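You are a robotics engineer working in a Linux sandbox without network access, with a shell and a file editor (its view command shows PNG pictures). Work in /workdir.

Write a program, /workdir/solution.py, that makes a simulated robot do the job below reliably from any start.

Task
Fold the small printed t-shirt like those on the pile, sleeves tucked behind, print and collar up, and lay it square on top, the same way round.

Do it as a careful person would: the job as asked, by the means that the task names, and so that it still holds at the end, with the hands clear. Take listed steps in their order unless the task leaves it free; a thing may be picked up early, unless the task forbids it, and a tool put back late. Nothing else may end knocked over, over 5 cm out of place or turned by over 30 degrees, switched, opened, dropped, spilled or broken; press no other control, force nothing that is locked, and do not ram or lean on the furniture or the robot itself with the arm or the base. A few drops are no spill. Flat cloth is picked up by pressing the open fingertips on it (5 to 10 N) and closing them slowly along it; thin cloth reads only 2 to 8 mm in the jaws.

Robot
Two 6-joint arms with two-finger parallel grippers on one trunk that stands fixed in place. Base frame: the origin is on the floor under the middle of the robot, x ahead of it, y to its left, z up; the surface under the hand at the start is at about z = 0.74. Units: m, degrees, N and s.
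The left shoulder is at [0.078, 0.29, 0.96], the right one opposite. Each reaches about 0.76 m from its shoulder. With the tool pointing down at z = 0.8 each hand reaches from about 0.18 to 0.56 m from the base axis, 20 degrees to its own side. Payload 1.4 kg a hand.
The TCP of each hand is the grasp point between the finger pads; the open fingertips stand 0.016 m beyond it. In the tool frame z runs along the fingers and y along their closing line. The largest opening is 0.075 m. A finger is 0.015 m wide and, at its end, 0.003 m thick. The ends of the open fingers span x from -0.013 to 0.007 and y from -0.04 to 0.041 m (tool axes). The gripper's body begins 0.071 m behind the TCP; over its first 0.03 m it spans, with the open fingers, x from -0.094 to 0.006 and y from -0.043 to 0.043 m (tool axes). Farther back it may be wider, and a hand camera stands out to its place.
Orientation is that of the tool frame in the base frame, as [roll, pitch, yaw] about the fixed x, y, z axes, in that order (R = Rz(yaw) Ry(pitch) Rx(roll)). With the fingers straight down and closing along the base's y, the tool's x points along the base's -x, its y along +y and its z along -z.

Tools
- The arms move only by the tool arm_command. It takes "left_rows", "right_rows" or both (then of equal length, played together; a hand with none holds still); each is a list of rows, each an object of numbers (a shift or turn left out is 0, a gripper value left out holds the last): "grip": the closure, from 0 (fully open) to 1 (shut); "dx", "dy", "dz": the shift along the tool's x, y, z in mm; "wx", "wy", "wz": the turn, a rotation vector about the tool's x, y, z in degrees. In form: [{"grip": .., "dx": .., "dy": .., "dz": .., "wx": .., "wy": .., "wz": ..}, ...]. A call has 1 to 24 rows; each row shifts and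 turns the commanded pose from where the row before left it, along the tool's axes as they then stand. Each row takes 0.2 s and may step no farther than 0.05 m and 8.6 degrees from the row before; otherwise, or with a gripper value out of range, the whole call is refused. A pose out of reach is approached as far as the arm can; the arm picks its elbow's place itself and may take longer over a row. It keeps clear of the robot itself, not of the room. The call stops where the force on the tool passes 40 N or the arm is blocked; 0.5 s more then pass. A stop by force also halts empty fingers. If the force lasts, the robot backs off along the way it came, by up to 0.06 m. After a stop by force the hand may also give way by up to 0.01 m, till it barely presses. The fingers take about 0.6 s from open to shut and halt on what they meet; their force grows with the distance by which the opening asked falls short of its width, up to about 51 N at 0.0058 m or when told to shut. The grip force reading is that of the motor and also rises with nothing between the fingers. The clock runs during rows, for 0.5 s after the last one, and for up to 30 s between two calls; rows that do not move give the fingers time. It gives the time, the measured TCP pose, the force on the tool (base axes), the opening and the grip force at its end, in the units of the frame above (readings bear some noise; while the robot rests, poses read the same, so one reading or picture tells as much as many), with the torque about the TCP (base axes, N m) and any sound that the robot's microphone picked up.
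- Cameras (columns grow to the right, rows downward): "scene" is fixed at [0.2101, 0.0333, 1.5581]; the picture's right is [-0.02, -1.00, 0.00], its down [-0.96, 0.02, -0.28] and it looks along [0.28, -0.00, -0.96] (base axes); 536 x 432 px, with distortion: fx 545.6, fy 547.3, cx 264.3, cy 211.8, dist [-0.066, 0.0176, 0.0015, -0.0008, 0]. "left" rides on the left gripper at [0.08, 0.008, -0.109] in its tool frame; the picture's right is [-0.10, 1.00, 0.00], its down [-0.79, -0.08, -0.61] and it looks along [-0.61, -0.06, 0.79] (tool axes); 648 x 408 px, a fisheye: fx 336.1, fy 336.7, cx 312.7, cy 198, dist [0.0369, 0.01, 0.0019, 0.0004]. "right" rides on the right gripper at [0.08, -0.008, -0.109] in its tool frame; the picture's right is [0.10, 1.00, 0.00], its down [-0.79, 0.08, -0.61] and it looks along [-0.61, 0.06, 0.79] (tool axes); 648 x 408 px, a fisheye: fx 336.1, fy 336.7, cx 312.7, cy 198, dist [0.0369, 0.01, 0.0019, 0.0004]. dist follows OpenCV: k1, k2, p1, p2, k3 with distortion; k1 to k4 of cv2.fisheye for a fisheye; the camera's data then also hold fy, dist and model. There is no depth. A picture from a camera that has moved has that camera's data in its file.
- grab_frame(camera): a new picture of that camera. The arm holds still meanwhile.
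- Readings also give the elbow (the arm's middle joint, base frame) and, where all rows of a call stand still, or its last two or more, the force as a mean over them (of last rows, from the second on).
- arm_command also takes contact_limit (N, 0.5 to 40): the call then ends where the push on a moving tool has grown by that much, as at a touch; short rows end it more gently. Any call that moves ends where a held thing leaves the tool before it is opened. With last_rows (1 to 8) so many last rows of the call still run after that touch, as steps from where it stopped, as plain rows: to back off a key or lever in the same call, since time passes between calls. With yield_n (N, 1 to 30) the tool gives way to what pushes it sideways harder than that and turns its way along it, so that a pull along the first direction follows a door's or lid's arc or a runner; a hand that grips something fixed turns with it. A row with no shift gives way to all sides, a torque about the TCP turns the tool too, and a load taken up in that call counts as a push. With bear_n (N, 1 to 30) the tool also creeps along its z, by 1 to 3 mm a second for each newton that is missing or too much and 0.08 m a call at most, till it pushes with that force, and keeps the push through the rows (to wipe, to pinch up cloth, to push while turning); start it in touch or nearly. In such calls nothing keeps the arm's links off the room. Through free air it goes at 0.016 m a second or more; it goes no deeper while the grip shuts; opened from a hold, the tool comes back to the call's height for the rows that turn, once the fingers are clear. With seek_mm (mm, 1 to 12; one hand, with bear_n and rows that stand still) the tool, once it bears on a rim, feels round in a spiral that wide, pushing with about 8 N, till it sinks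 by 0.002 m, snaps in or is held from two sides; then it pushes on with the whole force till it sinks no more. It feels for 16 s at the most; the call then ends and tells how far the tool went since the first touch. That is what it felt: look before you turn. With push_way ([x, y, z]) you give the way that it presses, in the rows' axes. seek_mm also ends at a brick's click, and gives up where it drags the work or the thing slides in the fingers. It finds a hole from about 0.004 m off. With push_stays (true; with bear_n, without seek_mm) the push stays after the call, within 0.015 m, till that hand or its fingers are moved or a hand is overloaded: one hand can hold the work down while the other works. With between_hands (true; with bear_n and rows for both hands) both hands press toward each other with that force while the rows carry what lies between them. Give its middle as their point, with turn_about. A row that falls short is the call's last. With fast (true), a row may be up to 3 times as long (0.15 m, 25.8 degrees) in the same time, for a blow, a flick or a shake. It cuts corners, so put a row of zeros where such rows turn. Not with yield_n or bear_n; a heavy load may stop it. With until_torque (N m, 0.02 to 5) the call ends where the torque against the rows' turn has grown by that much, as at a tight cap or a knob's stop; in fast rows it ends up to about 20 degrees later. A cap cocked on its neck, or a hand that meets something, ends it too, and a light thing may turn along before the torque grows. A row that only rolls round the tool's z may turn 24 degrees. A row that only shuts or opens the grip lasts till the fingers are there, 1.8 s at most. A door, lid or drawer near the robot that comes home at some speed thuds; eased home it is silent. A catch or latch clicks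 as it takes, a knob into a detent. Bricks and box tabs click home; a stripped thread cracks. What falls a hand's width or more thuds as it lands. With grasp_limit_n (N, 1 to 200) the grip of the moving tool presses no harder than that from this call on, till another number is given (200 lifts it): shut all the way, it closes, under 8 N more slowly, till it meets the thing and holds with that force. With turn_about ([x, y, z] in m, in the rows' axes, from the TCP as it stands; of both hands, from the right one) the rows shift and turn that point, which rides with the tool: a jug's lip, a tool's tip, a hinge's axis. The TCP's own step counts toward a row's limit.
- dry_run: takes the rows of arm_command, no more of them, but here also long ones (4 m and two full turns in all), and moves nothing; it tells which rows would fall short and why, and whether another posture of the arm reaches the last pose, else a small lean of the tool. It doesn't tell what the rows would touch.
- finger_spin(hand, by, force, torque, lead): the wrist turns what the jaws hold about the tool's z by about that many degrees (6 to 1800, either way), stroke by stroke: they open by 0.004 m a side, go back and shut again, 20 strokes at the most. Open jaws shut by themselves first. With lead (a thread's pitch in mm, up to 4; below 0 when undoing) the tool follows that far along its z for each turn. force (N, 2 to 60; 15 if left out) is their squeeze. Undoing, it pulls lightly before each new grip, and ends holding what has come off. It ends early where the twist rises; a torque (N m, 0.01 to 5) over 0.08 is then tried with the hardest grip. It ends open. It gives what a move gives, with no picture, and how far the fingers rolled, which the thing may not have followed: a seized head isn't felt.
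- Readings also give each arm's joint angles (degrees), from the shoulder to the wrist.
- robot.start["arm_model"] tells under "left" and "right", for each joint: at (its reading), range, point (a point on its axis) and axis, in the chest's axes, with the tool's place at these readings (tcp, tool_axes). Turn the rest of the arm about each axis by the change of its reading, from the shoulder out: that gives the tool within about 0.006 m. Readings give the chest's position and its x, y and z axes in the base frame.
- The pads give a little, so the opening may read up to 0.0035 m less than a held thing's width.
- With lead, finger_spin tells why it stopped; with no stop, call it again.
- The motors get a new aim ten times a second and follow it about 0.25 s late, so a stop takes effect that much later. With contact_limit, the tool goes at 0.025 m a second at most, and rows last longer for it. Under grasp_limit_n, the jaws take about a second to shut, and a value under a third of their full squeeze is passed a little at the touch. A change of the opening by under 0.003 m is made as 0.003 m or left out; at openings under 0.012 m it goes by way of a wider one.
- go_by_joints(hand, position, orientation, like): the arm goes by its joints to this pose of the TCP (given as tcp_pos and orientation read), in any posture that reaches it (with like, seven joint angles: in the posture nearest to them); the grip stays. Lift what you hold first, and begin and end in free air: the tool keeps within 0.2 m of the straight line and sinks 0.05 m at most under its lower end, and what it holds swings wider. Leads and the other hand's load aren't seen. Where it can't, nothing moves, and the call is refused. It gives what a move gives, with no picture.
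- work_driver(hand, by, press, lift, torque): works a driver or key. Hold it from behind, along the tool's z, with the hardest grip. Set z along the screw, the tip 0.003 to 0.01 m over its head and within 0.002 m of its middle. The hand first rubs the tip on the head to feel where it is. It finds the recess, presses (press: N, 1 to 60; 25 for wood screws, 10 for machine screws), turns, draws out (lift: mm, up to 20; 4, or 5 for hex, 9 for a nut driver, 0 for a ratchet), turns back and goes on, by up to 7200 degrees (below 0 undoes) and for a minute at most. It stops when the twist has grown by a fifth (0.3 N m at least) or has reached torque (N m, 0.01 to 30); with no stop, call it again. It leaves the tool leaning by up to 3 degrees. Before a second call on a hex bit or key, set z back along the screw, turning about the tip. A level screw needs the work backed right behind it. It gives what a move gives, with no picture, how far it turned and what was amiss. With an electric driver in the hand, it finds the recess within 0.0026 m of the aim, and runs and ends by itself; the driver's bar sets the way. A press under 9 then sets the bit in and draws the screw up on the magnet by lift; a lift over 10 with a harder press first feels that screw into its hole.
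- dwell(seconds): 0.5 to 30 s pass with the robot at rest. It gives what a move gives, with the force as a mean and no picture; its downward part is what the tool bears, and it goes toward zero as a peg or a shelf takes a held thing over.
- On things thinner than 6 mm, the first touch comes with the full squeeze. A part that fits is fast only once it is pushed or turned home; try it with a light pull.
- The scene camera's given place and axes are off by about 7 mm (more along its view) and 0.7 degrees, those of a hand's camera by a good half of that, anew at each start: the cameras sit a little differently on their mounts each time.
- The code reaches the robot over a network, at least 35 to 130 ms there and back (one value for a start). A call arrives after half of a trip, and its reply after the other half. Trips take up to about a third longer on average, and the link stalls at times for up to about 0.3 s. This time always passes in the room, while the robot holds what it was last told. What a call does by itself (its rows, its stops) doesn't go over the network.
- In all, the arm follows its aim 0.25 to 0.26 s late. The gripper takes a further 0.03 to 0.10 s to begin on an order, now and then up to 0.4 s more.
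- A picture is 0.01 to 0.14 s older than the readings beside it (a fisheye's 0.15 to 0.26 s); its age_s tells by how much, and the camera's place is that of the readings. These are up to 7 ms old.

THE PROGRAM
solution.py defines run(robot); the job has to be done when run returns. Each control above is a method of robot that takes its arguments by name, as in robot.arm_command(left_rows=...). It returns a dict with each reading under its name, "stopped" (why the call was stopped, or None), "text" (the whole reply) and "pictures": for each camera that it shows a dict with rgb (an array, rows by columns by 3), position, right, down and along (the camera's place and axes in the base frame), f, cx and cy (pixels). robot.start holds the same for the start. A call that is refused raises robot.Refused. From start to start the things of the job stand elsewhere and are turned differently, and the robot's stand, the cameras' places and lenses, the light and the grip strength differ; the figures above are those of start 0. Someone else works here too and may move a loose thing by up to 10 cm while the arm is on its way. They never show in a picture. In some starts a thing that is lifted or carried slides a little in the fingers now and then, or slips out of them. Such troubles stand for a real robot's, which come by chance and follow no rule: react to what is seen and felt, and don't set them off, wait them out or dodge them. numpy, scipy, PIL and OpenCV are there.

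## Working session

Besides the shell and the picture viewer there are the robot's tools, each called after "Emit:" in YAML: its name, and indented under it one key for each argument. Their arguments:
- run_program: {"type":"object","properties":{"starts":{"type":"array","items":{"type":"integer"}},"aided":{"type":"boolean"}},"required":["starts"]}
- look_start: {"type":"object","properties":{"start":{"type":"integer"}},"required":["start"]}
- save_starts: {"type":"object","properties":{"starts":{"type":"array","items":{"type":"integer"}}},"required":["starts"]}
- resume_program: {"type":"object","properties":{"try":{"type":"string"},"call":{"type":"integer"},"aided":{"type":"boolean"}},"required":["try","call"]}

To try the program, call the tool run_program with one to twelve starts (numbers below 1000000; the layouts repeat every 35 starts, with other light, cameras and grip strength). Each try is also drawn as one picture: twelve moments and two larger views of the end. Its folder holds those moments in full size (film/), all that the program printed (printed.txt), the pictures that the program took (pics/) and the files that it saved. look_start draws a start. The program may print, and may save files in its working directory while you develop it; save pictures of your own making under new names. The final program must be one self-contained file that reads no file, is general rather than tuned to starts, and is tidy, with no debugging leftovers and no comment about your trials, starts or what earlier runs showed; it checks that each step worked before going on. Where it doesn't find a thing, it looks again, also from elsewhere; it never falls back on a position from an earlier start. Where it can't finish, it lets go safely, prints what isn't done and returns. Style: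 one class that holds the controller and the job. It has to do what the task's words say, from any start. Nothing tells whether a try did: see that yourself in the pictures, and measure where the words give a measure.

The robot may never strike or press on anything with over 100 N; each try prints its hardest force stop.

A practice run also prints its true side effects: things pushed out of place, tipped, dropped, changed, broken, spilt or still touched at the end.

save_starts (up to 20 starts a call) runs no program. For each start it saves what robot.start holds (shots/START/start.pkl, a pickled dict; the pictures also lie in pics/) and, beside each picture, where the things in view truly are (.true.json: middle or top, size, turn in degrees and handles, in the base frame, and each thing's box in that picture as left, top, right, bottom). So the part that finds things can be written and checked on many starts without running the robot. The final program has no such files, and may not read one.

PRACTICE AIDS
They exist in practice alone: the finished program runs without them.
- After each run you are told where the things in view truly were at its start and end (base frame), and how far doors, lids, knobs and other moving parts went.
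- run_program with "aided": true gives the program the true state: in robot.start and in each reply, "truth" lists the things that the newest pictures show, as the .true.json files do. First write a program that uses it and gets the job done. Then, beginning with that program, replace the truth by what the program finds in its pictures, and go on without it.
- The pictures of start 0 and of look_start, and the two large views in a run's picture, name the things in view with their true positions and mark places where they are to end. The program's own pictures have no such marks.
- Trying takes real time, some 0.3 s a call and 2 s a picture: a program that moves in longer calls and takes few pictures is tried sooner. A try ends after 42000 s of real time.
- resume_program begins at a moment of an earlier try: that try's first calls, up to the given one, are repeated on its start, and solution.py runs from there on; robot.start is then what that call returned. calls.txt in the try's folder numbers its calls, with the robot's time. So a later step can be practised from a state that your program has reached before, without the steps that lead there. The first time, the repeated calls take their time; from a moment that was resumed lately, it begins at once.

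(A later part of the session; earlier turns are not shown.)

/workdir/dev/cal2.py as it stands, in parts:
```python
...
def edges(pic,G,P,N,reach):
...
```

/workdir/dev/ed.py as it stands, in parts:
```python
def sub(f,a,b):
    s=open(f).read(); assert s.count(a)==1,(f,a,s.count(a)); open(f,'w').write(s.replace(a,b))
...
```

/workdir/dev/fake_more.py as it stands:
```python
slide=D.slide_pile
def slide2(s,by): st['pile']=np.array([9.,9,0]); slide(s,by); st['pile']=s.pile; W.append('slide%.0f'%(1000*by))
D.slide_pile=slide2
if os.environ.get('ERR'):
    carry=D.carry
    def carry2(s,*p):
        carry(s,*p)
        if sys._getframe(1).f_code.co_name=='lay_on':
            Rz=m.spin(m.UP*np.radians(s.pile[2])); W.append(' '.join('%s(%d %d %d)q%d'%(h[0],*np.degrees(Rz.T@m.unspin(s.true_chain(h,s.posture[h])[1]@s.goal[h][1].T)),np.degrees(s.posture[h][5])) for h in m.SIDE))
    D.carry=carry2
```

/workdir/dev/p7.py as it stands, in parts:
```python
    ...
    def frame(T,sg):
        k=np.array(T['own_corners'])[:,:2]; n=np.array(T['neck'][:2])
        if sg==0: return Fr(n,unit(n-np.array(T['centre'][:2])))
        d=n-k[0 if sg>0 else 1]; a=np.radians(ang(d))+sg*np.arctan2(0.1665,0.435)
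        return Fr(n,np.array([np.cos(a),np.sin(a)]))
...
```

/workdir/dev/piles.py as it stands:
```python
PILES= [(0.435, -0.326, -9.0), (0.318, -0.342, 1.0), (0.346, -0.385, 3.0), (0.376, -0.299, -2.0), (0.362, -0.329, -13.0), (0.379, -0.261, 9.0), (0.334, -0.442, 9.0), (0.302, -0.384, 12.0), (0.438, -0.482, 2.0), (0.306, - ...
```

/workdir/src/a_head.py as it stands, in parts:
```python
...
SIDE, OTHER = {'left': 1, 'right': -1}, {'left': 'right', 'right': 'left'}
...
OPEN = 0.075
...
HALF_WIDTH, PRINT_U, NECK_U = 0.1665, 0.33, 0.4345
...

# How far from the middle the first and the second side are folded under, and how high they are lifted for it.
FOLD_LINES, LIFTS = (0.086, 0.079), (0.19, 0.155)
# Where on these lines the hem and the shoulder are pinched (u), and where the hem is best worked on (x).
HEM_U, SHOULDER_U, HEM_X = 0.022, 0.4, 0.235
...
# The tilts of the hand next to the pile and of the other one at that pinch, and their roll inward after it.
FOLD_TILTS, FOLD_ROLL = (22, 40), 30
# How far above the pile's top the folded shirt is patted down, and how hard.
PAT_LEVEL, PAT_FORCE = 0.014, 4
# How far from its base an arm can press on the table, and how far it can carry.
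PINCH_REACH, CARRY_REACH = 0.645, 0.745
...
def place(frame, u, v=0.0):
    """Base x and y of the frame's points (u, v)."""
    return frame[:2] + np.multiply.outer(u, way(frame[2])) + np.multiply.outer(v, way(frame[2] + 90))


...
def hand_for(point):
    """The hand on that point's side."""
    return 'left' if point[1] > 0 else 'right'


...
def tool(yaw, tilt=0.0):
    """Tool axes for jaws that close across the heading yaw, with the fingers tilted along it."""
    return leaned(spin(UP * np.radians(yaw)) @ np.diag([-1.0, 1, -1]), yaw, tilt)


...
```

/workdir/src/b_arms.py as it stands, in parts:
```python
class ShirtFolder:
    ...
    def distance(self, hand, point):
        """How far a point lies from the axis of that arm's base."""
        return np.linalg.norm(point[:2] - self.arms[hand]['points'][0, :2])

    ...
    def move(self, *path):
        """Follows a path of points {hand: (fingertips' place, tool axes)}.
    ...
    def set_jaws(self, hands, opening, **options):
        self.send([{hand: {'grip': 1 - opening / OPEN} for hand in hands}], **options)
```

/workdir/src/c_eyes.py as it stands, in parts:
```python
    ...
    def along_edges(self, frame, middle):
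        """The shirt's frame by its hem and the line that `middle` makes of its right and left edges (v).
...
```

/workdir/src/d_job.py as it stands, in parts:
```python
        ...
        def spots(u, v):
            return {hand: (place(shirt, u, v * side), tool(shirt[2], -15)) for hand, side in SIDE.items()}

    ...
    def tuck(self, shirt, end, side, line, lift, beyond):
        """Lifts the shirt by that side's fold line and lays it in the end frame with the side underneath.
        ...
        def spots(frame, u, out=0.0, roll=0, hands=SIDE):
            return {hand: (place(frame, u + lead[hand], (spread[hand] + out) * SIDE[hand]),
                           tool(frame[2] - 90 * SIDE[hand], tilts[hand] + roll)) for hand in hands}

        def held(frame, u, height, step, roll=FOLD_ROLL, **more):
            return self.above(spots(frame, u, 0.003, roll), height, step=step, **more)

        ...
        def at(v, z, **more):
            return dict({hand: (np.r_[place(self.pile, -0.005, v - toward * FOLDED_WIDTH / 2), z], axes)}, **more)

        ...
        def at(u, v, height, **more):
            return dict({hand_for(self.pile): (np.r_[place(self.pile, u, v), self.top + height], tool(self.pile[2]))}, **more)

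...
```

```bash
cd /workdir && cat src/b*.py src/c*.py
```

```text
class ShirtFolder:
    """The controller of the two arms, what their cameras measure, and the job."""

    def __init__(self, robot):
        self.robot, self.reading = robot, robot.start
        self.arms = {hand: self.arm_from(robot.start['arm_model'][hand]) for hand in SIDE}
        self.errors, self.doubt = np.zeros(46), np.zeros((46, 46))
        self.doubt[SCENE, SCENE] = np.diag([0.007, 0.007, 0.012, 0.012, 0.012, 0.012]) ** 2
        for hand in SIDE:
            spread = np.diag(np.r_[np.radians([0.3, 0.2, 0.25, 2.8, 1.6, 2.2]), [0.004] * 3, [0.003] * 3, [0.005] * 3])
            # The fingertips are nearly where they read in the posture of the start.
            spread[6:9, 3:6] = -self.chain(hand, self.joints(hand))[2][:3, 3:] @ spread[3:6, 3:6]
            self.doubt[ERRORS[hand], ERRORS[hand]] = spread @ spread.T
        # The shirt's frame and the hand that takes its shoulders; the pile's frame, its top and where it belongs.
        self.shirt, self.far, self.pile, self.top, self.home = None, None, None, None, None
        self.spots = {}
        self.commanded, self.goal, self.posture, self.pressing = {}, {}, {}, {}
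        self.slack = {hand: np.zeros(6) for hand in SIDE}
        self.start_from_reading(SIDE)

    # ---- The arms ----

    def arm_from(self, model):
        chest = np.array(self.reading['chest position'])
        limits = np.radians(np.array(model['range'])[JOINTS])
        axes = np.array(model['axis'])[JOINTS]
        tool_axes = spin(unspin(np.array(model['tool_axes']).T))
        return {'at': np.radians(np.array(model['at'])[JOINTS]), 'points': np.array(model['point'])[JOINTS] + chest,
                'axes': axes / np.linalg.norm(axes, axis=1, keepdims=True), 'tool': tool_axes,
                'tip': model['tcp'] + chest + tool_axes @ TIP,
                'low': limits[:, 0] + MARGIN[:, 0], 'high': limits[:, 1] - MARGIN[:, 1]}

    def joints(self, hand):
        return np.radians(np.array(self.reading[hand + '_joint angles'])[JOINTS])

    def chain(self, hand, joints):
        """The fingertips' place, the tool's axes and their Jacobian, as the motors would read them."""
        arm = self.arms[hand]
        turn, shift, points, axes = np.eye(3), np.zeros(3), [], []
        for axis, point, angle in zip(arm['axes'], arm['points'], joints - arm['at']):
            points.append(turn @ point + shift)
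            axes.append(turn @ axis)
            step = spin(axis * angle)
            turn, shift = turn @ step, shift + turn @ (point - step @ point)
        tip = turn @ arm['tip'] + shift
        return tip, turn @ arm['tool'], np.hstack([np.cross(axes, tip - points), axes]).T

    def true_chain(self, hand, joints, errors=None):
        """The same as they truly are, by the estimated errors."""
        errors = (self.errors if errors is None else errors)[ERRORS[hand]]
        tip, axes, jacobian = self.chain(hand, joints + errors[:6])
        return tip + errors[6:9], axes, jacobian

    def distance(self, hand, point):
        """How far a point lies from the axis of that arm's base."""
        return np.linalg.norm(point[:2] - self.arms[hand]['points'][0, :2])

    def obstacles(self, point):
        """How deep a point lies in the table, the pile, the robot's stand and an arm's base, and the ways out."""
        yield TABLE + 0.026 - point[2], UP
        if self.pile is not None:
            yield min(self.top + 0.026 - point[2], 0.02 - beyond_edges(self.pile, point)), UP
        depths = np.array([0.185 - point[0], 0.46 - abs(point[1]), 0.882 - point[2]])
        face = depths.argmin()
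        yield depths[face], np.eye(3)[face] * (np.sign(point[1]) if face == 1 else 1)
        out = np.array([point[0] - 0.055, point[1] - 0.3 * np.sign(point[1]), 0])
        if point[2] < 1.05:
            yield 0.085 - np.linalg.norm(out), out / np.linalg.norm(out)

    def solve(self, hand, tip, axes, joints):
        """Joint angles that put the fingertips there. The tool's axes give way to reach and obstacles."""
        low, high = self.arms[hand]['low'], self.arms[hand]['high']
        weights = np.array([1, 1, 1, 0.02, 0.02, 0.02])
        joints = np.clip(joints, low, high)
        for _ in range(60):
            now, now_axes, jacobian = self.true_chain(hand, joints)
            misses = list(weights * np.r_[tip - now, unspin(axes @ now_axes.T)])
            slopes = list(jacobian * weights[:, None])
            if joints[2] < EASY_ELBOW:
                misses.append(0.02 * (EASY_ELBOW - joints[2]))
                slopes.append(0.02 * np.eye(6)[2])
            for lever in (BODY - TIP) @ now_axes.T:
                for depth, out in self.obstacles(now + lever):
                    if depth > 0:
                        misses.append(0.3 * depth)
                        slopes.append(0.3 * np.r_[out, np.cross(lever, out)] @ jacobian)
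            misses, slopes = np.array(misses), np.array(slopes)
            free, step = np.ones(6, bool), np.zeros(6)
            while free.any():
                part = slopes[:, free]
                step[free] = np.linalg.solve(part.T @ part + 1e-4 * np.eye(free.sum()),
                                             part.T @ (misses - slopes[:, ~free] @ step[~free]))
                beyond = free & ((joints + step < low) | (joints + step > high))
                if not beyond.any():
                    break
                step[beyond] = (np.clip(joints + step, low, high) - joints)[beyond]
                free &= ~beyond
            size = np.abs(step).max()
            joints = np.clip(joints + step * min(1, 0.25 / max(size, 1e-9)), low, high)
            if size < 4e-4:
                break
        return joints

    def nearest_axes(self, hand, tip, axes):
        """The tool axes nearest to these that the hand can have with its fingertips there."""
        return self.true_chain(hand, self.solve(hand, tip, axes, self.posture[hand]))[1]

    def start_from_reading(self, hands):
        """Takes the measured poses as the commanded ones, as the robot does after a stop."""
        for hand in hands:
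            axes = Rotation.from_euler('xyz', self.reading[hand + '_orientation'], degrees=True).as_matrix()
            self.commanded[hand] = (np.array(self.reading[hand + '_tcp_pos']), axes)
            self.posture[hand], self.pressing[hand] = self.joints(hand), 0.0
            self.goal[hand] = self.true_chain(hand, self.posture[hand])[:2]

    def aim(self, hand, tip, axes, press):
        """The TCP pose to command so that the soft joints come to rest there, pressing down so hard."""
        joints = self.solve(hand, tip, axes, self.posture[hand])
        lever = self.true_chain(hand, joints)[2][2]
        give = -lever / STIFFNESS * min(press, 0.042 / (lever ** 2 / STIFFNESS).sum())
        moved = joints - self.posture[hand] + (give if press > self.pressing[hand] else 0)
        self.slack[hand] = np.clip(self.slack[hand] + moved / np.radians(0.8), -1, 1)
        self.posture[hand], self.pressing[hand] = joints, press
        tip, axes, _ = self.chain(hand, joints + (FRICTION + PLAY) * self.slack[hand] + give)
        return tip - axes @ TIP, axes

    def rows_to(self, hands, point):
        """The rows that take these hands from their goals to a point of a path, each with the poses it leads to."""
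        start = {hand: self.goal[hand] + (self.pressing[hand],) for hand in hands}
        self.goal.update({hand: (np.array(point[hand][0], float), point[hand][1]) for hand in hands if hand in point})
        shift = {hand: self.goal[hand][0] - start[hand][0] for hand in hands}
        turn = {hand: unspin(start[hand][1].T @ self.goal[hand][1]) for hand in hands}
        count = int(np.ceil(max([point.get('rows', 1)]
                                + [np.linalg.norm(shift[hand]) / point.get('step', 0.045) for hand in hands]
                                + [np.linalg.norm(turn[hand]) / np.radians(7) for hand in hands]) - 1e-6))
        grip = {'grip': 1 - point['opening'] / OPEN} if 'opening' in point else {}
        for share in np.arange(1, count + 1) / count:
            steps = {}
            for hand, (tip, axes, press) in start.items():
                tcp, tcp_axes = self.aim(hand, tip + share * shift[hand], axes @ spin(share * turn[hand]),
                                         press + share * (point.get('press', 0) - press))
                steps[hand] = (tcp - self.commanded[hand][0], unspin(self.commanded[hand][1].T @ tcp_axes))
            parts = 1 + int(max(max(np.linalg.norm(move) / 0.0495, np.linalg.norm(twist) / np.radians(8.5))
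                                for move, twist in steps.values()))
            for _ in range(parts):
                row = {}
                for hand, (move, twist) in steps.items():
                    tcp, axes = self.commanded[hand]
                    self.commanded[hand] = (tcp + move / parts, axes @ spin(twist / parts))
                    values = np.r_[1000 * move @ axes, np.degrees(twist)] / parts
                    row[hand] = dict(zip(('dx', 'dy', 'dz', 'wx', 'wy', 'wz'), values.tolist()), **grip)
                yield row, dict(self.commanded)

    def send(self, rows, **options):
        """Plays rows of one or both hands."""
        try:
            self.reading = self.robot.arm_command(**{hand + '_rows': [row[hand] for row in rows] for hand in rows[0]},
                                                  **options)
            stopped = self.reading['stopped']
        except self.robot.Refused as refusal:
            stopped = str(refusal)
        if stopped:
            self.start_from_reading(SIDE)
            raise (Blocked if 'blocked' in stopped else Trouble)(stopped)

    def move(self, *path):
        """Follows a path of points {hand: (fingertips' place, tool axes)}.

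        A point may also give the step (m) or least number of rows to it, the jaws' opening and a press (N).
        Where a row falls short, the path goes on to its next point if the hands have come near this one.
        """
        hands = [hand for hand in SIDE if any(hand in point for point in path)]
        before = dict(self.commanded)
        rows = [(index, *entry) for index, point in enumerate(path) for entry in self.rows_to(hands, point)]
        for first in range(0, len(rows), 24):
            self.send([row for _, row, _ in rows[first:first + 24]])
            short = re.findall(r'(left|right) hand out of reach.*?row (\d+).*?short by ([\d.]+) m', self.reading['text'])
            if short:
                last = first + int(short[0][1]) - 1
                index, _, poses = rows[last]
                self.start_from_reading(hands)
                self.commanded = poses
                for hand, _, shortfall in short:
                    back = (rows[last - 1][2] if last else before)[hand][0] - poses[hand][0]
                    poses[hand] = (poses[hand][0] + back * float(shortfall) / max(np.linalg.norm(back), 1e-3), poses[hand][1])
                    if hand in path[index] and np.linalg.norm(self.goal[hand][0] - path[index][hand][0]) > 0.06:
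                        raise Trouble(f'the {hand} hand fell short')
                return self.move(*path[index + 1:])

    def set_jaws(self, hands, opening, **options):
        self.send([{hand: {'grip': 1 - opening / OPEN} for hand in hands}], **options)
    # ---- The cameras ----

    def look(self, camera):
        picture = dict(self.robot.grab_frame(camera=camera)['pictures'][camera], name=camera)
        picture.update({key: np.array(picture[key], float) for key in ('position', 'right', 'down', 'along')})
        picture['smooth'] = cv2.GaussianBlur(picture['rgb'].astype('f4'), (0, 0), 0.9)
        if camera in SIDE:
            picture.update(joints=self.joints(camera), play=PLAY * self.slack[camera])
        return picture

    def look_at(self, hand, target, yaw, tilt, distance):
        """A picture of the target from that hand, as near this yaw and tilt as it gets, with its camera so far off."""
        axes, back = tool(yaw, tilt), distance * SIGHT + LENS - TIP
        for _ in range(4):
            axes = spin(0.5 * unspin(self.nearest_axes(hand, target - axes @ back, axes) @ axes.T)) @ axes
        pose = {hand: (target - axes @ back, axes), 'opening': OPEN}
        self.move(pose, pose)
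        return self.look(hand)

    def corrected(self, picture, errors=None):
        """The picture with its camera's place and axes put right by the estimated errors."""
        errors = self.errors if errors is None else errors
        if picture['name'] in SIDE:
            hand, mount = picture['name'], errors[ERRORS[picture['name']]][9:]
            read_tip, read_axes, _ = self.chain(hand, picture['joints'])
            tip, axes, _ = self.true_chain(hand, picture['joints'] - picture['play'] + errors[JITTER], errors)
            position = tip + axes @ (read_axes.T @ (picture['position'] - read_tip) + mount[:3])
            turn = axes @ spin(mount[3:]) @ read_axes.T
        else:
            position, turn = picture['position'] + errors[SCENE][:3], spin(errors[SCENE][3:])
        return dict(picture, position=position, **{axis: turn @ picture[axis] for axis in ('right', 'down', 'along')})

    def expect(self, frame, height, spread):
        """Makes a new thing the one that is looked at, with the spread of its x, y, heading and height."""
        self.errors[THING] = np.r_[frame, height]
        self.doubt[THING], self.doubt[:, THING] = 0, 0
        self.doubt[THING, THING] = np.diag(spread) ** 2

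    def align(self, picture, half, thick=False):
        """Refines the thing's frame and the errors by its outline in the picture; tells whether that fitted.

        Of a thick thing only the edges count whose sides face away from the camera.
        """
        def laid(errors):
            frame, height = errors[THING][:3], errors[THING][3]
            return np.c_[place(frame, *outline.T), np.full(len(outline), height)]

        def offsets(errors):
            return ((project(self.corrected(picture, errors), laid(errors)) * across).sum(1) - edges)[found]

        outline, normals = edge_points(half)
        doubt = self.doubt.copy()
        doubt[JITTER], doubt[:, JITTER] = 0, 0
        doubt[JITTER, JITTER] = np.eye(6) * np.radians(0.25) ** 2
        prior, before = np.linalg.inv(doubt), self.errors.copy()
        before[JITTER] = 0
        errors = before.copy()
        own = np.r_[THING, JITTER, ERRORS[picture['name']]] if picture['name'] in SIDE else np.r_[THING, SCENE]
        for reach in (45, 35, 25, 15, 8, 5, 4):
            view, points = self.corrected(picture, errors), laid(errors)
            outward = np.c_[place(np.r_[0, 0, errors[THING][2]], *normals.T), np.zeros(len(points))]
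            found, across, edges = find_edges(view, points, outward, reach)
            shown = np.isfinite(sample(view, project(view, points)[None])[0, :, 0])
            if thick:
                shown &= ((points - view['position']) * outward).sum(1) > 0.05
            found &= shown
            if found.sum() < 20:
                return False
            scale, slopes = max(0.8, reach / 6), np.zeros((found.sum(), len(errors)))
            misses = offsets(errors)
            for k in own:
                slopes[:, k] = (offsets(errors + 1e-5 * np.eye(len(errors))[k]) - misses) / 1e-5
            for _ in range(3):
                weights = 1 / (1 + (misses / scale) ** 2) / (3 * scale) ** 2
                information = prior + slopes.T @ (slopes * weights[:, None])
                errors -= np.linalg.solve(information, slopes.T @ (weights * misses) + prior @ (errors - before))
                misses = offsets(errors)
        if (np.abs(misses) < 2).sum() < 0.6 * shown.sum():
            return False
        errors[JITTER] = 0
        self.errors, self.doubt = errors, np.linalg.inv(information)
        return True

    def flat_fit(self, picture):
        """How well the flat shirt's outline fits round one of the picture's prints, and in which frame."""
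        outline, normals = edge_points(FLAT_HALF)
        view, best = self.corrected(picture), (0.0, None)
        for mark, level in find_prints(top_view(view, TABLE)):
            for turn in range(-30, 31, 2):
                frame = shifted(mark + [0, 0, turn], -PRINT_U)
                rims = np.array([place(frame, *(outline + out * normals).T) for out in (-0.018, 0.018)])
                light = sample(view, project(view, np.dstack([rims, np.full(rims.shape[:2], TABLE)]))).max(-1)
                score = np.mean((light[0] < 1.5 * level) & (light[1] > 1.5 * level))
                best = max(best, (score, frame), key=lambda pair: pair[0])
        return best

    def even_view(self, picture, height, point):
        """The picture as seen from above, with the table round that point brought to an even grey."""
        view = top_view(self.corrected(picture), height)
        around = view[(np.linalg.norm(GRID - point, axis=-1) < 0.3) & np.isfinite(view[..., 0])]
        return view * GREY / np.percentile(around, 85, axis=0) if len(around) else view

    def cloth_near(self, frame):
        """The points (x, y) that the shirt covers which lies about in this frame, and how far up (u) it shows.

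        What the scene camera doesn't show of its lower half, a hand looks at.
        """
        u, v = np.moveaxis(local(frame, GRID), -1, 0)
        core = (np.abs(u - 0.2) < 0.2) & (np.abs(v) < 0.1)
        allowed = (GRID[..., 0] > TABLE_EDGE) & (beyond_edges(self.pile, GRID) > 0.015)
        view, picture = np.nan, self.look('scene')
        for _ in range(5):
            view = np.where(np.isnan(view), self.even_view(picture, TABLE + 0.006, place(frame, 0.22)), view)
            cloth = dark_cloth(view, core, allowed)
            hidden = ndimage.binary_dilation(cloth, iterations=2) & np.isnan(view[..., 0])
            missing = GRID[hidden & (u < 0.23) if cloth.any() else core]
            if len(missing) < 20:
                return GRID[cloth], u[hidden & (u > 0.23) & (np.abs(v) < 0.11)].min(initial=NECK_U)
            target = missing[np.linalg.norm(missing - missing[-1], axis=1) < 0.2].mean(0)
            hand = hand_for(target)
            bearing = heading_of(target - self.arms[hand]['points'][0, :2])
            picture = self.look_at(hand, np.r_[target + 0.05 * way(bearing), TABLE], bearing, 0, 0.34)
            self.move(self.aside(hand))
        raise Trouble("the shirt doesn't show where it was laid")

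    def along_edges(self, frame, middle):
        """The shirt's frame by its hem and the line that `middle` makes of its right and left edges (v).

        Also gives its points (x, y) and its widths.
        """
        points, length = self.cloth_near(frame)
        for _ in range(2):
            u, v = local(frame, points).T
            columns = [u[np.abs(v - across) < 0.005] for across in np.arange(-0.05, 0.051, 0.01)]
            hem = np.median([column.min() for column in columns if len(column)] or [u.min()])
            stations = np.arange(hem + 0.05, min(length - 0.01, hem + 0.39), 0.02)
            rows = [v[np.abs(u - station) < 0.01] for station in stations]
            if len(rows) < 4 or not all(map(len, rows)):
                raise Trouble('the shirt is bunched up')
            slope, offset = np.polyfit(stations - hem, [middle(row.min(), row.max()) for row in rows], 1)
            frame, length = shifted(frame, hem, offset, heading_of([1, slope])), length - hem
        return frame, points, np.array([np.ptp(row) for row in rows])
```

```bash
cd /workdir && cat src/d*.py src/z*.py
```

```text
    # ---- Finding things ----

    def aside(self, *hands):
        """The point of a path at which these hands, or both, are open and out of the scene camera's view."""
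        poses = {hand: ([0.3, 0.42 * SIDE[hand], 1.0], tool(10 * SIDE[hand])) for hand in hands or SIDE}
        return dict(poses, opening=OPEN)

    def survey(self):
        """Pictures of the table, first from above and then from the hands at one place after another."""
        yield self.look('scene')
        for hand in ('right', 'left'):
            for x, y in ((0.38, 0.38), (0.46, 0.25), (0.4, 0.53), (0.46, 0.05)):
                yield self.look_at(hand, np.array([x, y * SIDE[hand], TABLE]), 30 * SIDE[hand], -5, 0.37)
            self.move(self.aside(hand))

    def find_shirt(self):
        """The frame of the flat shirt."""
        for picture in self.survey():
            score, frame = self.flat_fit(picture)
            if score > 0.6:
                self.expect(frame, TABLE, [0.03, 0.03, 5, 0.001])
                if self.align(picture, FLAT_HALF):
                    if picture['name'] in SIDE:
                        self.move(self.aside())
                    return self.errors[THING][:3].copy()
        raise Trouble('no flat shirt was found')

    def calibrate(self, shirt):
        """Measures the errors of arms and cameras against the flat shirt's outline. Gives its frame anew."""
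        for hand, side in SIDE.items():
            fitted = 0
            for u, v, yaw, tilt, distance in ((0.2, 0.04, -20, -10, 0.36), (0.3, 0, 30, 22, 0.34),
                                              (0.36, 0, -10, 32, 0.34), (0.2, 0.02, -55, 8, 0.32),
                                              (0.25, -0.04, -90, 30, 0.33), (0.2, 0.08, -95, -15, 0.34),
                                              (0.12, 0.08, -30, -22, 0.3)):
                target = np.r_[place(shirt, u, v * side), TABLE]
                fitted += self.align(self.look_at(hand, target, yaw * side, tilt, distance), FLAT_HALF)
            self.move(self.aside(hand))
            if fitted < 3:
                raise Trouble(f"the {hand} hand's camera doesn't make out the shirt")
        return self.errors[THING][:3].copy()

    def views_of(self, pile, top):
        """Pictures from over the pile, by the hand on its side."""
        hand = hand_for(pile)
        for yaw, v in ((70, 0.01), (20, 0), (-60, -0.01)):
            yield self.look_at(hand, np.r_[place(pile, 0, v * SIDE[hand]), top], yaw * SIDE[hand], -20, 0.28)
        self.move(self.aside())

    def measure_pile(self, pile, top):
        """Measures the frame and height of the pile's top shirt, which is about there. Tells whether it showed."""
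        fitted = 0
        for picture in self.views_of(pile, top):
            found = nearest_print(top_view(self.corrected(picture), top), pile)
            if found and not fitted:
                self.expect(found[0], top - FOLDED_THICKNESS / 2, [0.02, 0.02, 10, 0.015])
            if found or fitted:
                fitted += self.align(picture, FOLDED_HALF, thick=True)
        if fitted:
            self.pile, self.top = self.errors[THING][:3].copy(), self.errors[THING][3] + FOLDED_THICKNESS / 2
        return fitted > 0

    def find_pile(self, shirt):
        """Measures the pile where it last was, or else looks for a print other than that of the shirt."""
        if self.pile is not None and self.measure_pile(self.pile, self.top):
            return
        top = TABLE + 3 * FOLDED_THICKNESS
        for picture in self.survey():
            for mark, _ in find_prints(top_view(self.corrected(picture), top)):
                if np.linalg.norm(mark[:2] - place(shirt, PRINT_U)) > 0.15 and self.measure_pile(np.r_[mark[:2], 0], top):
                    return
        raise Trouble('no pile was found')

    def find_tucked(self, shirt, side):
        """The frame of the shirt that is tucked under on that side, by that fold and the hem's other corner."""
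        shirt, points, widths = self.along_edges(shirt, lambda *edges: edges[side > 0] - side * (FOLD_LINES[0] - 0.002))
        if abs(np.median(widths[:8]) - HALF_WIDTH - FOLD_LINES[0]) > 0.05:
            raise Trouble("the shirt's first side isn't tucked under")
        outward = local(shirt, points) @ [-1, -side]
        corner = points[outward > outward.max() - 0.006].mean(0) + place(np.r_[0, 0, shirt[2]], -0.002, -0.002 * side)
        heading = heading_of(place(shirt, PRINT_U) - corner) - side * heading_of([PRINT_U, HALF_WIDTH])
        if abs(heading - shirt[2]) > 12:
            raise Trouble("the shirt's open side doesn't lie flat")
        return shifted(np.r_[place(shirt, PRINT_U), heading], -PRINT_U)

    def find_strip(self, shirt):
        """The frame of the strip that the shirt is with both sides tucked under."""
        shirt, _, widths = self.along_edges(shirt, lambda right, left: (right + left) / 2)
        if abs(np.median(widths) - sum(FOLD_LINES)) > 0.045:
            raise Trouble("the shirt's second side isn't tucked under")
        return shirt

    def look_at_top(self):
        """The frame of the print on top of the pile, and the points (x, y) of the cloth round it."""
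        height = self.top + FOLDED_THICKNESS
        views = [self.even_view(picture, height, self.pile[:2]) for picture in self.views_of(self.pile, height)]
        found = nearest_print(functools.reduce(lambda view, more: np.where(np.isnan(view), more, view), views), self.pile)
        if not found:
            raise Trouble('no print shows on top of the pile')
        core = beyond_edges(self.pile, GRID) < -0.01
        return found[0], GRID[dark_cloth(np.fmax.reduce(views), core, GRID[..., 0] > TABLE_EDGE + 0.04)]

    # ---- Handling cloth ----

    def reaching(self, hand, point, heading):
        """Tool axes for pressing on that point with the jaws across the heading, tilted as far as the reach needs."""
        tilt = np.interp(self.distance(hand, point), [0.44, 0.57, 0.65], [0, 30, 40])
        bearing = heading_of(point - self.arms[hand]['points'][0, :2])
        leeway = max(0, tilt - 20)
        return tool(heading + np.clip(bearing - heading, -leeway, leeway), tilt)

    def above(self, spots, height, **more):
        """The point of a path that is so high over these spots {hand: (place on the table, tool axes)}."""
        return dict({hand: (np.r_[point, TABLE + height], axes) for hand, (point, axes) in spots.items()}, **more)

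    def raised(self, height, **more):
        return dict({hand: (tip + height * UP, axes) for hand, (tip, axes) in self.goal.items()}, **more)

    def press_on(self, spots, opening, force):
        """Sets the open fingertips down on these spots."""
        self.move(self.above(spots, 0.06, opening=opening), self.above(spots, 0.02, step=0.02))
        with contextlib.suppress(Blocked):
            self.move(self.above(spots, 0, step=0.01))
        # The soft joints press by how far the command lies beyond the touch, which may have come early.
        for press in (force, 0.7 * force):
            touch = {hand: (np.r_[point, max(TABLE, self.true_chain(hand, self.joints(hand))[0][2] - 0.002)], axes)
                     for hand, (point, axes) in spots.items()}
            with contextlib.suppress(Blocked):
                return self.move(dict(touch, press=press, rows=2))
        raise Trouble("the fingertips don't get down on the cloth")

    def holds(self, hand):
        return 0.001 < self.reading[hand + '_opening'] < 0.015

    def pinch(self, spots):
        """Pinches up the cloth on these spots, trying again where the jaws stay empty."""
        self.spots.update(spots)
        for force in (7, 9, 10):
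            self.press_on(spots, 0.048, force)
            self.set_jaws(spots, 0, grasp_limit_n=45)
            spots = {hand: spot for hand, spot in spots.items() if not self.holds(hand)}
            if not spots:
                return
            self.set_jaws(spots, 0.02)
        raise Trouble('the jaws found no cloth')

    def carry(self, *path):
        self.move(*path)
        if not all(map(self.holds, SIDE)):
            raise Trouble('the cloth slipped from the jaws')

    def release(self):
        self.spots = {}
        self.set_jaws(SIDE, 0.022)
        self.move(self.raised(0.08), self.aside())

    def put_back(self):
        """Lays what the hands still hold down where they pinched it, and clears them."""
        if self.spots:
            height = max(self.goal[hand][0][2] for hand in self.spots) - TABLE
            with contextlib.suppress(Trouble):
                self.move(self.above(self.spots, height, step=0.03), self.above(self.spots, 0.02, step=0.02))
        for _ in range(2):
            with contextlib.suppress(Trouble):
                return self.release()

    def pull_closer(self, shirt, by):
        """Slides the flat shirt by its hem toward the robot."""
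        def spots(u, v):
            return {hand: (place(shirt, u, v * side), tool(shirt[2], -15)) for hand, side in SIDE.items()}

        self.move(self.above(spots(0.03, 0.12), 0.14))
        self.press_on(spots(0.03, 0.1), OPEN, 4)
        self.move(self.above(spots(0.03 - by, 0.1), 0, press=4, step=0.01), self.above(spots(0.03 - by, 0.1), 0, rows=2))
        self.move(self.raised(0.1, step=0.03), self.aside())

    def tuck(self, shirt, end, side, line, lift, beyond):
        """Lifts the shirt by that side's fold line and lays it in the end frame with the side underneath.

        The far hand takes the shoulder, the other one the hem.
        """
        def hanging(frame, out, height, roll, step):
            point = {'step': step}
            for hand, u in along.items():
                tip = place(frame, u + (0.004 if hand == far else -0.004), side * (line + out))
                lean = -side * inward * roll
                if hand == near:
                    crowding = inward * (tip[1] - 0.003 * frame[2])
                    lean = max(lean, np.interp(crowding, [-0.14, -0.04, 0.07], [-35, 0, 38]))
                turned = spin(UP * np.radians(frame[2] - shirt[2])) @ spots[hand][1]
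                point[hand] = (np.r_[tip, TABLE + height], leaned(turned, frame[2] + 90 * inward, lean))
            return point

        far, near, inward = self.far, OTHER[self.far], SIDE[self.far]
        along = {near: max(HEM_U, HEM_X - 0.015 - place(shirt, 0, side * line)[0]), far: SHOULDER_U}
        while self.distance(far, place(shirt, along[far], side * line)) > PINCH_REACH + 0.01:
            along[far] -= 0.005
            if along[far] < PRINT_U:
                raise Trouble("the shirt's shoulder is out of reach")
        hem, shoulder = (place(shirt, u, side * line) for u in along.values())
        spots = {near: (hem, tool(shirt[2], np.interp(hem[0], [0.22, 0.29], [-22, 0]))),
                 far: (shoulder, self.reaching(far, shoulder, shirt[2]))}
        over = {hand: (np.r_[point + 0.07 * SIDE[hand] * way(shirt[2] + 90), 0.88], axes)
                for hand, (point, axes) in spots.items()}
        lean = np.interp(hem[1] * inward, [-0.05, 0.08], [0, 38])
        if lean > 8:
            # The near hand pinches first and leans out of the other arm's way.
            self.move({near: over[near]})
            self.pinch({near: spots[near]})
            self.move({near: (np.r_[hem, TABLE + 0.01], leaned(spots[near][1], shirt[2] + 90 * inward, lean)),
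                       far: over[far]})
            self.pinch({far: spots[far]})
        else:
            self.move(over)
            self.pinch(spots)
        back = lift - 0.03
        self.carry(hanging(shirt, -0.025, 0.06, 6, 0.03), hanging((shirt + end) / 2, -0.6 * back, 0.9 * lift, 14, 0.035),
                   hanging(end, -back, lift, 20, 0.035), hanging(end, -back, lift, 20, 0.035))
        self.carry(hanging(end, 0.01 - back, lift - 0.025, 20, 0.02), hanging(end, -0.045, 0.075, 20, 0.022),
                   hanging(end, beyond - 0.012, 0.03, 20, 0.02), hanging(end, beyond, 0.018, 20, 0.02))
        self.release()

    def lay_on(self, strip):
        """Lifts the strip by its middle, so that it hangs in two halves, and lays it on the pile."""
        def spots(frame, u, out=0.0, roll=0, hands=SIDE):
            return {hand: (place(frame, u + lead[hand], (spread[hand] + out) * SIDE[hand]),
                           tool(frame[2] - 90 * SIDE[hand], tilts[hand] + roll)) for hand in hands}

        def held(frame, u, height, step, roll=FOLD_ROLL, **more):
            return self.above(spots(frame, u, 0.003, roll), height, step=step, **more)

        tilts = dict(zip((hand_for(self.pile), OTHER[hand_for(self.pile)]), FOLD_TILTS))
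        spread, lead, thin = dict.fromkeys(SIDE, FOLD_PINCH), dict.fromkeys(SIDE, 0.0), list(SIDE)
        fold, level, edge = NECK_U - UPPER_LENGTH, self.top - TABLE, FOLDED_LENGTH / 2
        self.move(self.above(spots(strip, fold, 0.04), 0.15))
        for out in (0, 0.012, -0.008, 0.02):
            if out:
                self.set_jaws(thin, 0.022)
            spread.update(dict.fromkeys(thin, FOLD_PINCH + out))
            self.pinch(spots(strip, fold, hands=thin))
            thin = [hand for hand in thin if self.reading[hand + '_opening'] < ALL_LAYERS]
            if not thin:
                break
        clear = level + UPPER_LENGTH + 0.04
        lift = held(strip, fold + 0.01, 0.12, 0.03, roll=0), held(strip, fold + 0.02, clear, 0.04)
        # A wrist that can't turn all the way with the shirt draws its corner back, and so is led ahead.
        for hand, (point, axes) in spots(self.pile, -edge, roll=FOLD_ROLL).items():
            short = unspin(axes @ self.nearest_axes(hand, np.r_[point, self.top + 0.025], axes).T)[2]
            lead[hand] = -0.016 * short * SIDE[hand]
        self.carry(*lift, held(self.pile, edge + 0.01, clear, 0.035),
                   held(self.pile, edge + 0.01, clear - 0.005, 0.035, rows=2))
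        self.carry(held(self.pile, edge + 0.01, level + UPPER_LENGTH, 0.02),
                   held(self.pile, 0.04 - edge, level + 0.035, 0.025), held(self.pile, 0.02 - edge, level + 0.025, 0.02))
        self.release()

    def slide_pile(self, by):
        """Pushes the pile sideways along the table, toward its left if `by` is positive."""
        def at(v, z, **more):
            return dict({hand: (np.r_[place(self.pile, -0.005, v - toward * FOLDED_WIDTH / 2), z], axes)}, **more)

        hand, toward = hand_for(self.pile), np.sign(by)
        tilt, gap = (-12, 0.04) if toward == SIDE[hand] else (0, 0.02)
        axes, low, high = tool(self.pile[2] - 90 * toward, tilt), TABLE + 0.009, self.top + 0.13
        self.move(at(-toward * gap, high, opening=OPEN), at(-toward * gap, self.top + 0.04, step=0.03),
                  at(-toward * gap, low, step=0.015))
        self.move(at(by, low, step=0.008), at(by, low), at(by - toward * 0.012, low, step=0.01),
                  at(by - toward * 0.02, high, step=0.03))
        self.pile = shifted(self.pile, 0, by)

    def slide_needed(self):
        """How far to its left the pile has to be slid for the other side's hand to carry as far as its far edge."""
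        hand = OTHER[hand_for(self.pile)]
        for by in np.arange(0, 0.25, 0.005):
            if self.distance(hand, place(self.pile, FOLDED_LENGTH / 2 + 0.01, (FOLD_PINCH + by) * SIDE[hand])) < CARRY_REACH:
                return by * SIDE[hand] if by > 0.012 else 0.0
        raise Trouble('the pile is out of reach')

    # ---- The job ----

    def find_things(self):
        self.move(self.aside())
        self.find_pile(self.calibrate(self.find_shirt()))

    def tuck_first_side(self):
        shirt = self.find_shirt()
        self.far = 'right' if place(shirt, 0.05)[1] > -0.012 else 'left'
        side = SIDE[self.far]
        for _ in range(3):
            excess = self.distance(self.far, place(shirt, SHOULDER_U, side * FOLD_LINES[0])) - PINCH_REACH
            room = shirt[0] - HEM_X + 0.01
            if excess < 0.005 or room < 0.02:
                break
            self.pull_closer(shirt, min(1.15 * excess + 0.01, room))
            shirt = self.find_shirt()
        # The shirt is laid down turned toward the far hand's arm, which can then reach its other shoulder.
        end = np.array([HEM_X, side * max(-0.035, side * shirt[1] + 0.02), 20 * side])
        if side * self.pile[1] > 0:
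            for pile, room in ((self.pile, 0.06), (shifted(self.pile, 0, self.slide_needed()), 0.04)):
                gap = (side * local(end, place(pile, *whole(FOLDED_HALF).T))[:, 1]).min() - FOLD_LINES[0]
                end[1] -= side * max(0, room - gap)
        self.tuck(shirt, end, side, FOLD_LINES[0], LIFTS[0], 0.0)
        self.shirt = self.find_tucked(end, side)

    def tuck_second_side(self):
        shirt = self.find_tucked(self.shirt, SIDE[self.far])
        self.tuck(shirt, shirt, -SIDE[self.far], FOLD_LINES[1], LIFTS[1], 0.008)
        self.shirt = self.find_strip(shirt)

    def fold_onto_pile(self):
        """Folds the strip onto the pile, which is first brought within reach if need be."""
        self.find_pile(self.shirt)
        for _ in range(2):
            if self.slide_needed():
                self.home = self.pile if self.home is None else self.home
                self.slide_pile(self.slide_needed())
                self.find_pile(self.shirt)
        self.lay_on(self.find_strip(self.shirt))

    def pat_flat(self):
        """Pats the shirt on the pile down, from the fold to the collar."""
        def at(u, v, height, **more):
            return dict({hand_for(self.pile): (np.r_[place(self.pile, u, v), self.top + height], tool(self.pile[2]))}, **more)

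        self.move(at(0, 0, 0.12, opening=0.045))
        for u, v in itertools.product((-0.08, -0.037, 0.006, 0.05), (-0.045, 0.045)):
            self.move(at(u, v, 0.065), at(u, v, PAT_LEVEL + 0.006, step=0.025), at(u, v, PAT_LEVEL, press=PAT_FORCE, rows=2),
                      at(u, v, PAT_LEVEL + 0.006, rows=2), at(u, v, 0.07, step=0.03))
        self.move(at(0, 0, 0.12))

    def check_shirt(self):
        mark, points = self.look_at_top()
        if np.abs(local(self.pile, mark)).max() > 0.03 or abs(mark[2] - self.pile[2]) > 20:
            raise Trouble("the shirt doesn't lie square on the pile")
        if (beyond_edges(self.pile, points) > 0.025).sum() > 20:
            raise Trouble("the shirt reaches out over the pile's edge")

    def slide_pile_home(self):
        """Slides the pile back to where it stood, and follows it by the print on its top."""
        if self.home is None:
            return
        offset = self.look_at_top()[0][:2] - self.pile[:2]
        for _ in range(3):
            by = local(self.pile, self.home)[1]
            self.slide_pile(by + 0.006 * np.sign(by))
            self.pile[:2] = self.look_at_top()[0][:2] - offset
            if abs(local(self.pile, self.home)[1]) < 0.025:
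                return
        raise Trouble("the pile doesn't slide back")

    def attempt(self, step):
        """Does a step; where that goes wrong, lets go and does it once more. Tells whether it worked."""
        for _ in range(2):
            try:
                step()
                return True
            except Trouble as trouble:
                print(f"Trouble in '{title(step)}': {trouble}")
                self.put_back()
        return False

    def run(self):
        steps = [self.find_things, self.tuck_first_side, self.tuck_second_side, self.fold_onto_pile, self.pat_flat,
                 self.check_shirt]
        undone = list(itertools.dropwhile(self.attempt, steps))
        if not self.attempt(self.slide_pile_home):
            undone.append(self.slide_pile_home)
        print('Not done: ' + ', '.join(map(title, undone)) if undone else 'The shirt lies folded on the pile.')


def run(robot):
    ShirtFolder(robot).run()
```

```bash
cd /workdir && cat dev/devsub.py dev/build.sh dev/v5.py dev/t10.py dev/ev.py dev/ed.py
```

```text
import os,sys,time,json,traceback
NO=int(os.getcwd().split('start')[-1].split('_')[0])
def note(*a):
    with open('log.txt','a') as f: print(*[np.round(x,4).tolist() if isinstance(x,(np.ndarray,float)) else x for x in a],file=f)
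def caller():
    f=sys._getframe(2); o=[]
    while f and f.f_code.co_name!='run':
        if f.f_code.co_name not in('move','set_jaws','send','look','wrapped','carry'): o.append(f.f_code.co_name)
        f=f.f_back
    return o[0] if o else 'run'
class Dev(ShirtFolder):
    t0=time.time()
    def send(s,rows,**k):
        try: super().send(rows,**k)
        finally: s.record(rows,k,caller())
    def record(s,rows,k,tag):
        R=s.reading
        if 'grasp_limit_n' in k: tag='close'
        o=f"{tag:10s} t={R['time']} r={time.time()-s.t0:.0f} n{len(rows)}"
        for h in SIDE:
            p=s.true_chain(h,s.joints(h))[0]
            o+=" | %.3f %.3f %.3f e(%d %d %d) Fz%.0f o%.1f"%(*p,*np.round((p-s.goal[h][0])*1000),R[h+'_force'][2],1000*R[h+'_opening'])
        extra=[l for l in R['text'].split('\n') if l and not l.startswith(('left_','right_','time','chest','left joints','right joints','stops so'))]
        if extra: o+='\n      ! '+' | '.join(extra).replace('out of reach, approached as far as the arm can','OOR')[:260]
        note(o)
        with open('rec.jsonl','a') as f: print(json.dumps(dict(tag=tag,t=R['time'],**{h:dict(q=R[h+'_joint angles'],F=R[h+'_force'],g=s.goal[h][0].tolist()) for h in SIDE})),file=f)
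    widths=np.zeros(1)
    def along_edges(s,*a):
        r=super().along_edges(*a); s.widths=r[2]; return r
    def look_at_top(s):
        m,p=super().look_at_top(); note('>> inspect',np.r_[local(s.pile,m),m[2]-s.pile[2],beyond_edges(s.pile,p).max(initial=0)]); return m,p
    def pat_flat(s):
        s.topz('before'); super().pat_flat(); s.topz('after')
    def topz(s,tag):
        T=[t for t in s.robot.grab_frame(camera='right').get('truth',[]) if t['name'].startswith('small')]
        with open('views.jsonl','a') as f: print(json.dumps(dict(tag='topz',name='right',truth=T)),file=f)
        if T: note('TOP',tag,round(1000*(T[0]['top_z']-0.802)),round(1000*(T[0]['centre'][2]-0.802)))
    def put_back(s):
        note('SAY put_back',traceback.format_exc()[-200:].replace('\n',' ')); super().put_back()
    npic=0
    def look(s,camera):
        g=s.robot.grab_frame; out={}
        class Tap:
            def grab_frame(_,camera): out.update(g(camera=camera)); return out
        rob,s.robot=s.robot,Tap()
        try: p=super().look(camera)
        finally: s.robot=rob
        c=s.corrected(p); s.npic+=1; tag=caller()
        if tag=='look_at': tag=sys._getframe(2).f_code.co_name
        with open('views.jsonl','a') as f: print(json.dumps(dict(tag=tag,name=camera,sum=int(p['rgb'].sum()),raw={k:np.asarray(v).tolist() for k,v in p.items() if k not in('rgb','smooth')},errors=s.errors.tolist(),truth=[t for t in out.get('truth',[]) if t['name'].startswith(('small','folded'))],**{k:np.asarray(c[k]).tolist() for k in('position','right','down','along','f','fy','cx','cy','dist','model')})),file=f)
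        return p
    def align(s,*a,**k):
        r=super().align(*a,**k); note('   align',r,s.errors[THING]); return r
def logged(name):
    f=getattr(Dev,name)
    def wrapped(s,*a,**k):
        r=f(s,*a,**k); note(">>",name,*(r if isinstance(r,tuple) else [s.pile,s.top] if 'pile' in name else [r,np.round(s.widths[::3]*1000)] if 'strip' in name else [r])); return r
    setattr(Dev,name,wrapped)
for n in [n for n in vars(ShirtFolder) if n.startswith(('find_','calibrate','measure_')) and n!='find_things']: logged(n)
def run(robot):
    globals().update(VARS.get(NO,{})); note(VARS.get(NO,{}))
    try: globals().get('JOB',Dev.run)(Dev(robot))
    except Exception: note(traceback.format_exc()); print(traceback.format_exc()[-300:])
#!/bin/bash
# build.sh [variants file]: dev build; build.sh final: the program alone
cd /workdir
if [ "$1" = final ]; then cat src/*.py > solution.py; else cat src/[a-y]*.py dev/devsub.py ${1:-dev/novars.py} > solution.py; fi
VARS={n:{'PAT_LEVEL':0.018,'PAT_FORCE':2} for n in (19,16,27,31,24,6)}
exec(open('/workdir/dev/vw.py').read())
for run in sys.argv[1:]:
  for n,d in tries(run,'all'):
    V=views(d)
    T=[t for v in V[::-1] for t in v['truth'] if t['name'].startswith('small')]; t=T[0]
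    P=[p for v in V[::-1] for p in v['truth'] if p['name'].startswith('folded') and p['centre'][2]>0.785]
    if t['centre'][2]<0.79 or not P: print(n,'-'); continue
    F=np.r_[P[0]['centre'][:2],P[0]['yaw']+90]; L=lambda p:np.round(1000*local(F,np.array(p))).astype(int)
    C=L(t['corners']); O=L(t['own_corners'])
    S=[v for v in V if v['tag']=='cloth_near' and v['name']=='scene']
    tz=[round(1000*([t for t in v['truth'] if t['name'].startswith('small')][0]['top_z']-0.74)) for v in S]
    print(run,n,'top',round(1000*(t['top_z']-0.802)),'mid',L(t['centre']),'neck',L(t['neck']),round(1000*(t['neck'][2]-0.802)),'corners',*C,'hem',*O[:2],'slv',*O[2:],'tz',tz)
# ev.py run starts|all mode: f = final views, t = after each tuck
exec(open('/workdir/dev/vw.py').read())
run,st,mode=sys.argv[1:4]; ims=[]
def pile_of(V):
    for v in V[::-1]:
        P=[t for t in v['truth'] if t['name'].startswith('folded') and t['centre'][2]>0.785]
        if P: return np.r_[P[0]['centre'][:2],P[0]['yaw']+90]
for n,d in tries(run,st):
    V=views(d); L=open(d+'/log.txt').read().split('\n'); var=L[0].replace('_PINCH','').replace("'",'').replace(' ','')
    cl=' '.join('/'.join(re.findall(r' o([\d.]+)',l)).replace('75.0','-') for l in L if l.startswith('close'))
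    print(n,var,cl,[l[l.rindex('['):].replace('.0','').replace(' ','') for l in L if l.startswith('>> find_strip')][-1:],[l[11:].replace(' ','') for l in L if l.startswith('>> inspect')],[l.strip()[:130] for l in L if l.startswith('      !') or 'Trouble:' in l or l.startswith('SAY')][:4])
    if 't' in mode:
        for v in [v for v in V if v['tag']=='cloth_near'][:2]:
            T=[t for t in v['truth'] if t['name'].startswith('small')]; p=pix(v)
            m=min(find_prints(top_view(p,0.746)),key=lambda r:abs(r[0][1]))[0]
            ims.append(show(tv(p,m,0.746,np.arange(0.16,-0.37,-0.0016),np.arange(0.25,-0.25,-0.0016)),str(n)))
    if 'f' in mode and any(l.startswith('>> find_strip') for l in L):
        last=[v for v in V if v['tag']=='views_of'][-3:]; F=pile_of(V)
        if F is None: F=np.array(PILES[n%35])
        us,vs=np.arange(0.165,-0.165,-0.001),np.arange(0.155,-0.155,-0.001); T=[tv(pix(v),F,0.815,us,vs) for v in last]
        for k in ((0,2) if '2' in mode else (2,)):
            t=T[k].copy()
            for o in T[1],T[2-k]: t=np.where(np.isnan(t),o,t)
            o=show(t,str(n)); cv2.rectangle(o,(155-94,165-114),(155+94,165+114),(0,200,0),1); ims.append(o)
grid(ims,6)
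def sub(f,a,b):
    s=open(f).read(); assert s.count(a)==1,(f,a,s.count(a)); open(f,'w').write(s.replace(a,b))
def between(f,a,b,new):
    s=open(f).read(); i=s.index(a); j=s.index(b,i) if b else len(s); open(f,'w').write(s[:i]+new+s[j:])
A,B,C,D=['/workdir/src/'+f for f in('a_head.py','b_arms.py','c_eyes.py','d_job.py')]
```

```bash
cd /workdir && cp -r src src_021 && python3 - <<'E'
exec(open('dev/ed.py').read())
sub(A,"""# How far from the middle the first and the second side are folded under, and how high they are lifted for it.
FOLD_LINES, LIFTS = (0.086, 0.079), (0.19, 0.155)
""","""# How far from the middle the side toward the pile and the other one are folded under at the chest (u),
# how much less for each metre toward the collar, and how high the first and the second side are lifted.
FOLD_LINES, CHEST_U, TAPER, LIFTS = (0.087, 0.075), 0.26, 0.025, (0.19, 0.155)
""")
sub(A,"FOLD_TILTS, FOLD_ROLL = (22, 40), 30","FOLD_TILTS, FOLD_ROLLS = (22, 40), (30, 30)")
sub(A,"PAT_LEVEL, PAT_FORCE = 0.014, 4","PAT_LEVEL, PAT_FORCE = 0.014, 4\nSPREAD = ()")
sub(D,'''    def find_tucked(self, shirt, side):''','''    def fold_line(self, side, u):
        """The v at which that side is folded under, so far up the shirt."""
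        return side * (FOLD_LINES[0 if side * self.pile[1] > 0 else 1] - TAPER * (u - CHEST_U))

    def find_tucked(self, shirt, side):''')
sub(D,'''        shirt, points, widths = self.along_edges(shirt, lambda *edges: edges[side > 0] - side * (FOLD_LINES[0] - 0.002))
        if abs(np.median(widths[:8]) - HALF_WIDTH - FOLD_LINES[0]) > 0.05:''','''        line = self.fold_line(side, PRINT_U) - 0.002 * side
        shirt, points, widths = self.along_edges(shirt, lambda right, left: (left if side > 0 else right) - line)
        if abs(np.median(widths[:8]) - HALF_WIDTH - abs(line)) > 0.05:''')
sub(D,'def tuck(self, shirt, end, side, line, lift, beyond):','def tuck(self, shirt, end, side, lift, beyond):')
sub(D,'''        def hanging(frame, out, height, roll, step):''','''        def on_line(frame, u, out=0.0):
            return place(frame, u, self.fold_line(side, u) + side * out)

        def hanging(frame, out, height, roll, step):''')
sub(D,"tip = place(frame, u + (0.004 if hand == far else -0.004), side * (line + out))","tip = on_line(frame, u + (0.004 if hand == far else -0.004), out)")
sub(D,"HEM_X - 0.015 - place(shirt, 0, side * line)[0])","HEM_X - 0.015 - on_line(shirt, 0)[0])")
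sub(D,"self.distance(far, place(shirt, along[far], side * line))","self.distance(far, on_line(shirt, along[far]))")
sub(D,"(place(shirt, u, side * line) for u in along.values())","(on_line(shirt, u) for u in along.values())")
sub(D,"""        side = SIDE[self.far]
        for _ in range(3):
            excess = self.distance(self.far, place(shirt, SHOULDER_U, side * FOLD_LINES[0])) - PINCH_REACH""","""        side = SIDE[self.far]
        line = self.fold_line(side, SHOULDER_U)
        for _ in range(3):
            excess = self.distance(self.far, place(shirt, SHOULDER_U, line)) - PINCH_REACH""")
sub(D,"[:, 1]).min() - FOLD_LINES[0]","[:, 1]).min() - abs(line)")
sub(D,"self.tuck(shirt, end, side, FOLD_LINES[0], LIFTS[0], 0.0)","self.tuck(shirt, end, side, LIFTS[0], 0.0)")
sub(D,"-SIDE[self.far], FOLD_LINES[1], LIFTS[1], 0.008)","-SIDE[self.far], LIFTS[1], 0.008)")
sub(D,"tool(frame[2] - 90 * SIDE[hand], tilts[hand] + roll)) for","tool(frame[2] - 90 * SIDE[hand], tilts[hand] + roll * rolls[hand])) for")
sub(D,"def held(frame, u, height, step, roll=FOLD_ROLL, **more):","def held(frame, u, height, step, roll=1, **more):")
sub(D,"""        tilts = dict(zip((hand_for(self.pile), OTHER[hand_for(self.pile)]), FOLD_TILTS))
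""","""        by_pile = hand_for(self.pile), OTHER[hand_for(self.pile)]
        tilts, rolls = dict(zip(by_pile, FOLD_TILTS)), dict(zip(by_pile, FOLD_ROLLS))
""")
sub(D,"spots(self.pile, -edge, roll=FOLD_ROLL)","spots(self.pile, -edge, roll=1)")
sub(D,"""        for u, v in itertools.product((-0.08,""","""        for u in SPREAD:
            self.move(at(u, 0, 0.065, opening=0.035), at(u, 0, 0.024, step=0.025), at(u, 0, 0.016, press=2, rows=2))
            self.set_jaws([hand_for(self.pile)], OPEN)
            self.move(at(u, 0, 0.024, rows=2), at(u, 0, 0.07, step=0.03), at(u, 0, 0.07, opening=0.045))
        for u, v in itertools.product((-0.08,""")
E
cat > dev/v6.py <<'E'
VARS={}
for n in (0,19,22,8,13,26): VARS[n]={'FOLD_ROLLS':(18,30)}
for n in (35,54,57,43,48,61): VARS[n]={'SPREAD':(0.065,0.02)}
E
dev/build.sh dev/v6.py && OMP_NUM_THREADS=1 TURN=45 timeout 550 python3 dev/fake.py 0 8 19 22 2>&1 | tail -20
```

```text
The shirt lies folded on the pile.
The shirt lies folded on the pile.
The shirt lies folded on the pile.
The shirt lies folded on the pile.
0 cpu 8 sim 219.0 slide60; slide-66
8 cpu 9 sim 227.2 slide175; slide-181
19 cpu 10 sim 233.9 pull26; slide145; slide-151
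22 cpu 12 sim 235.2 pull77; slide85; slide-91
```

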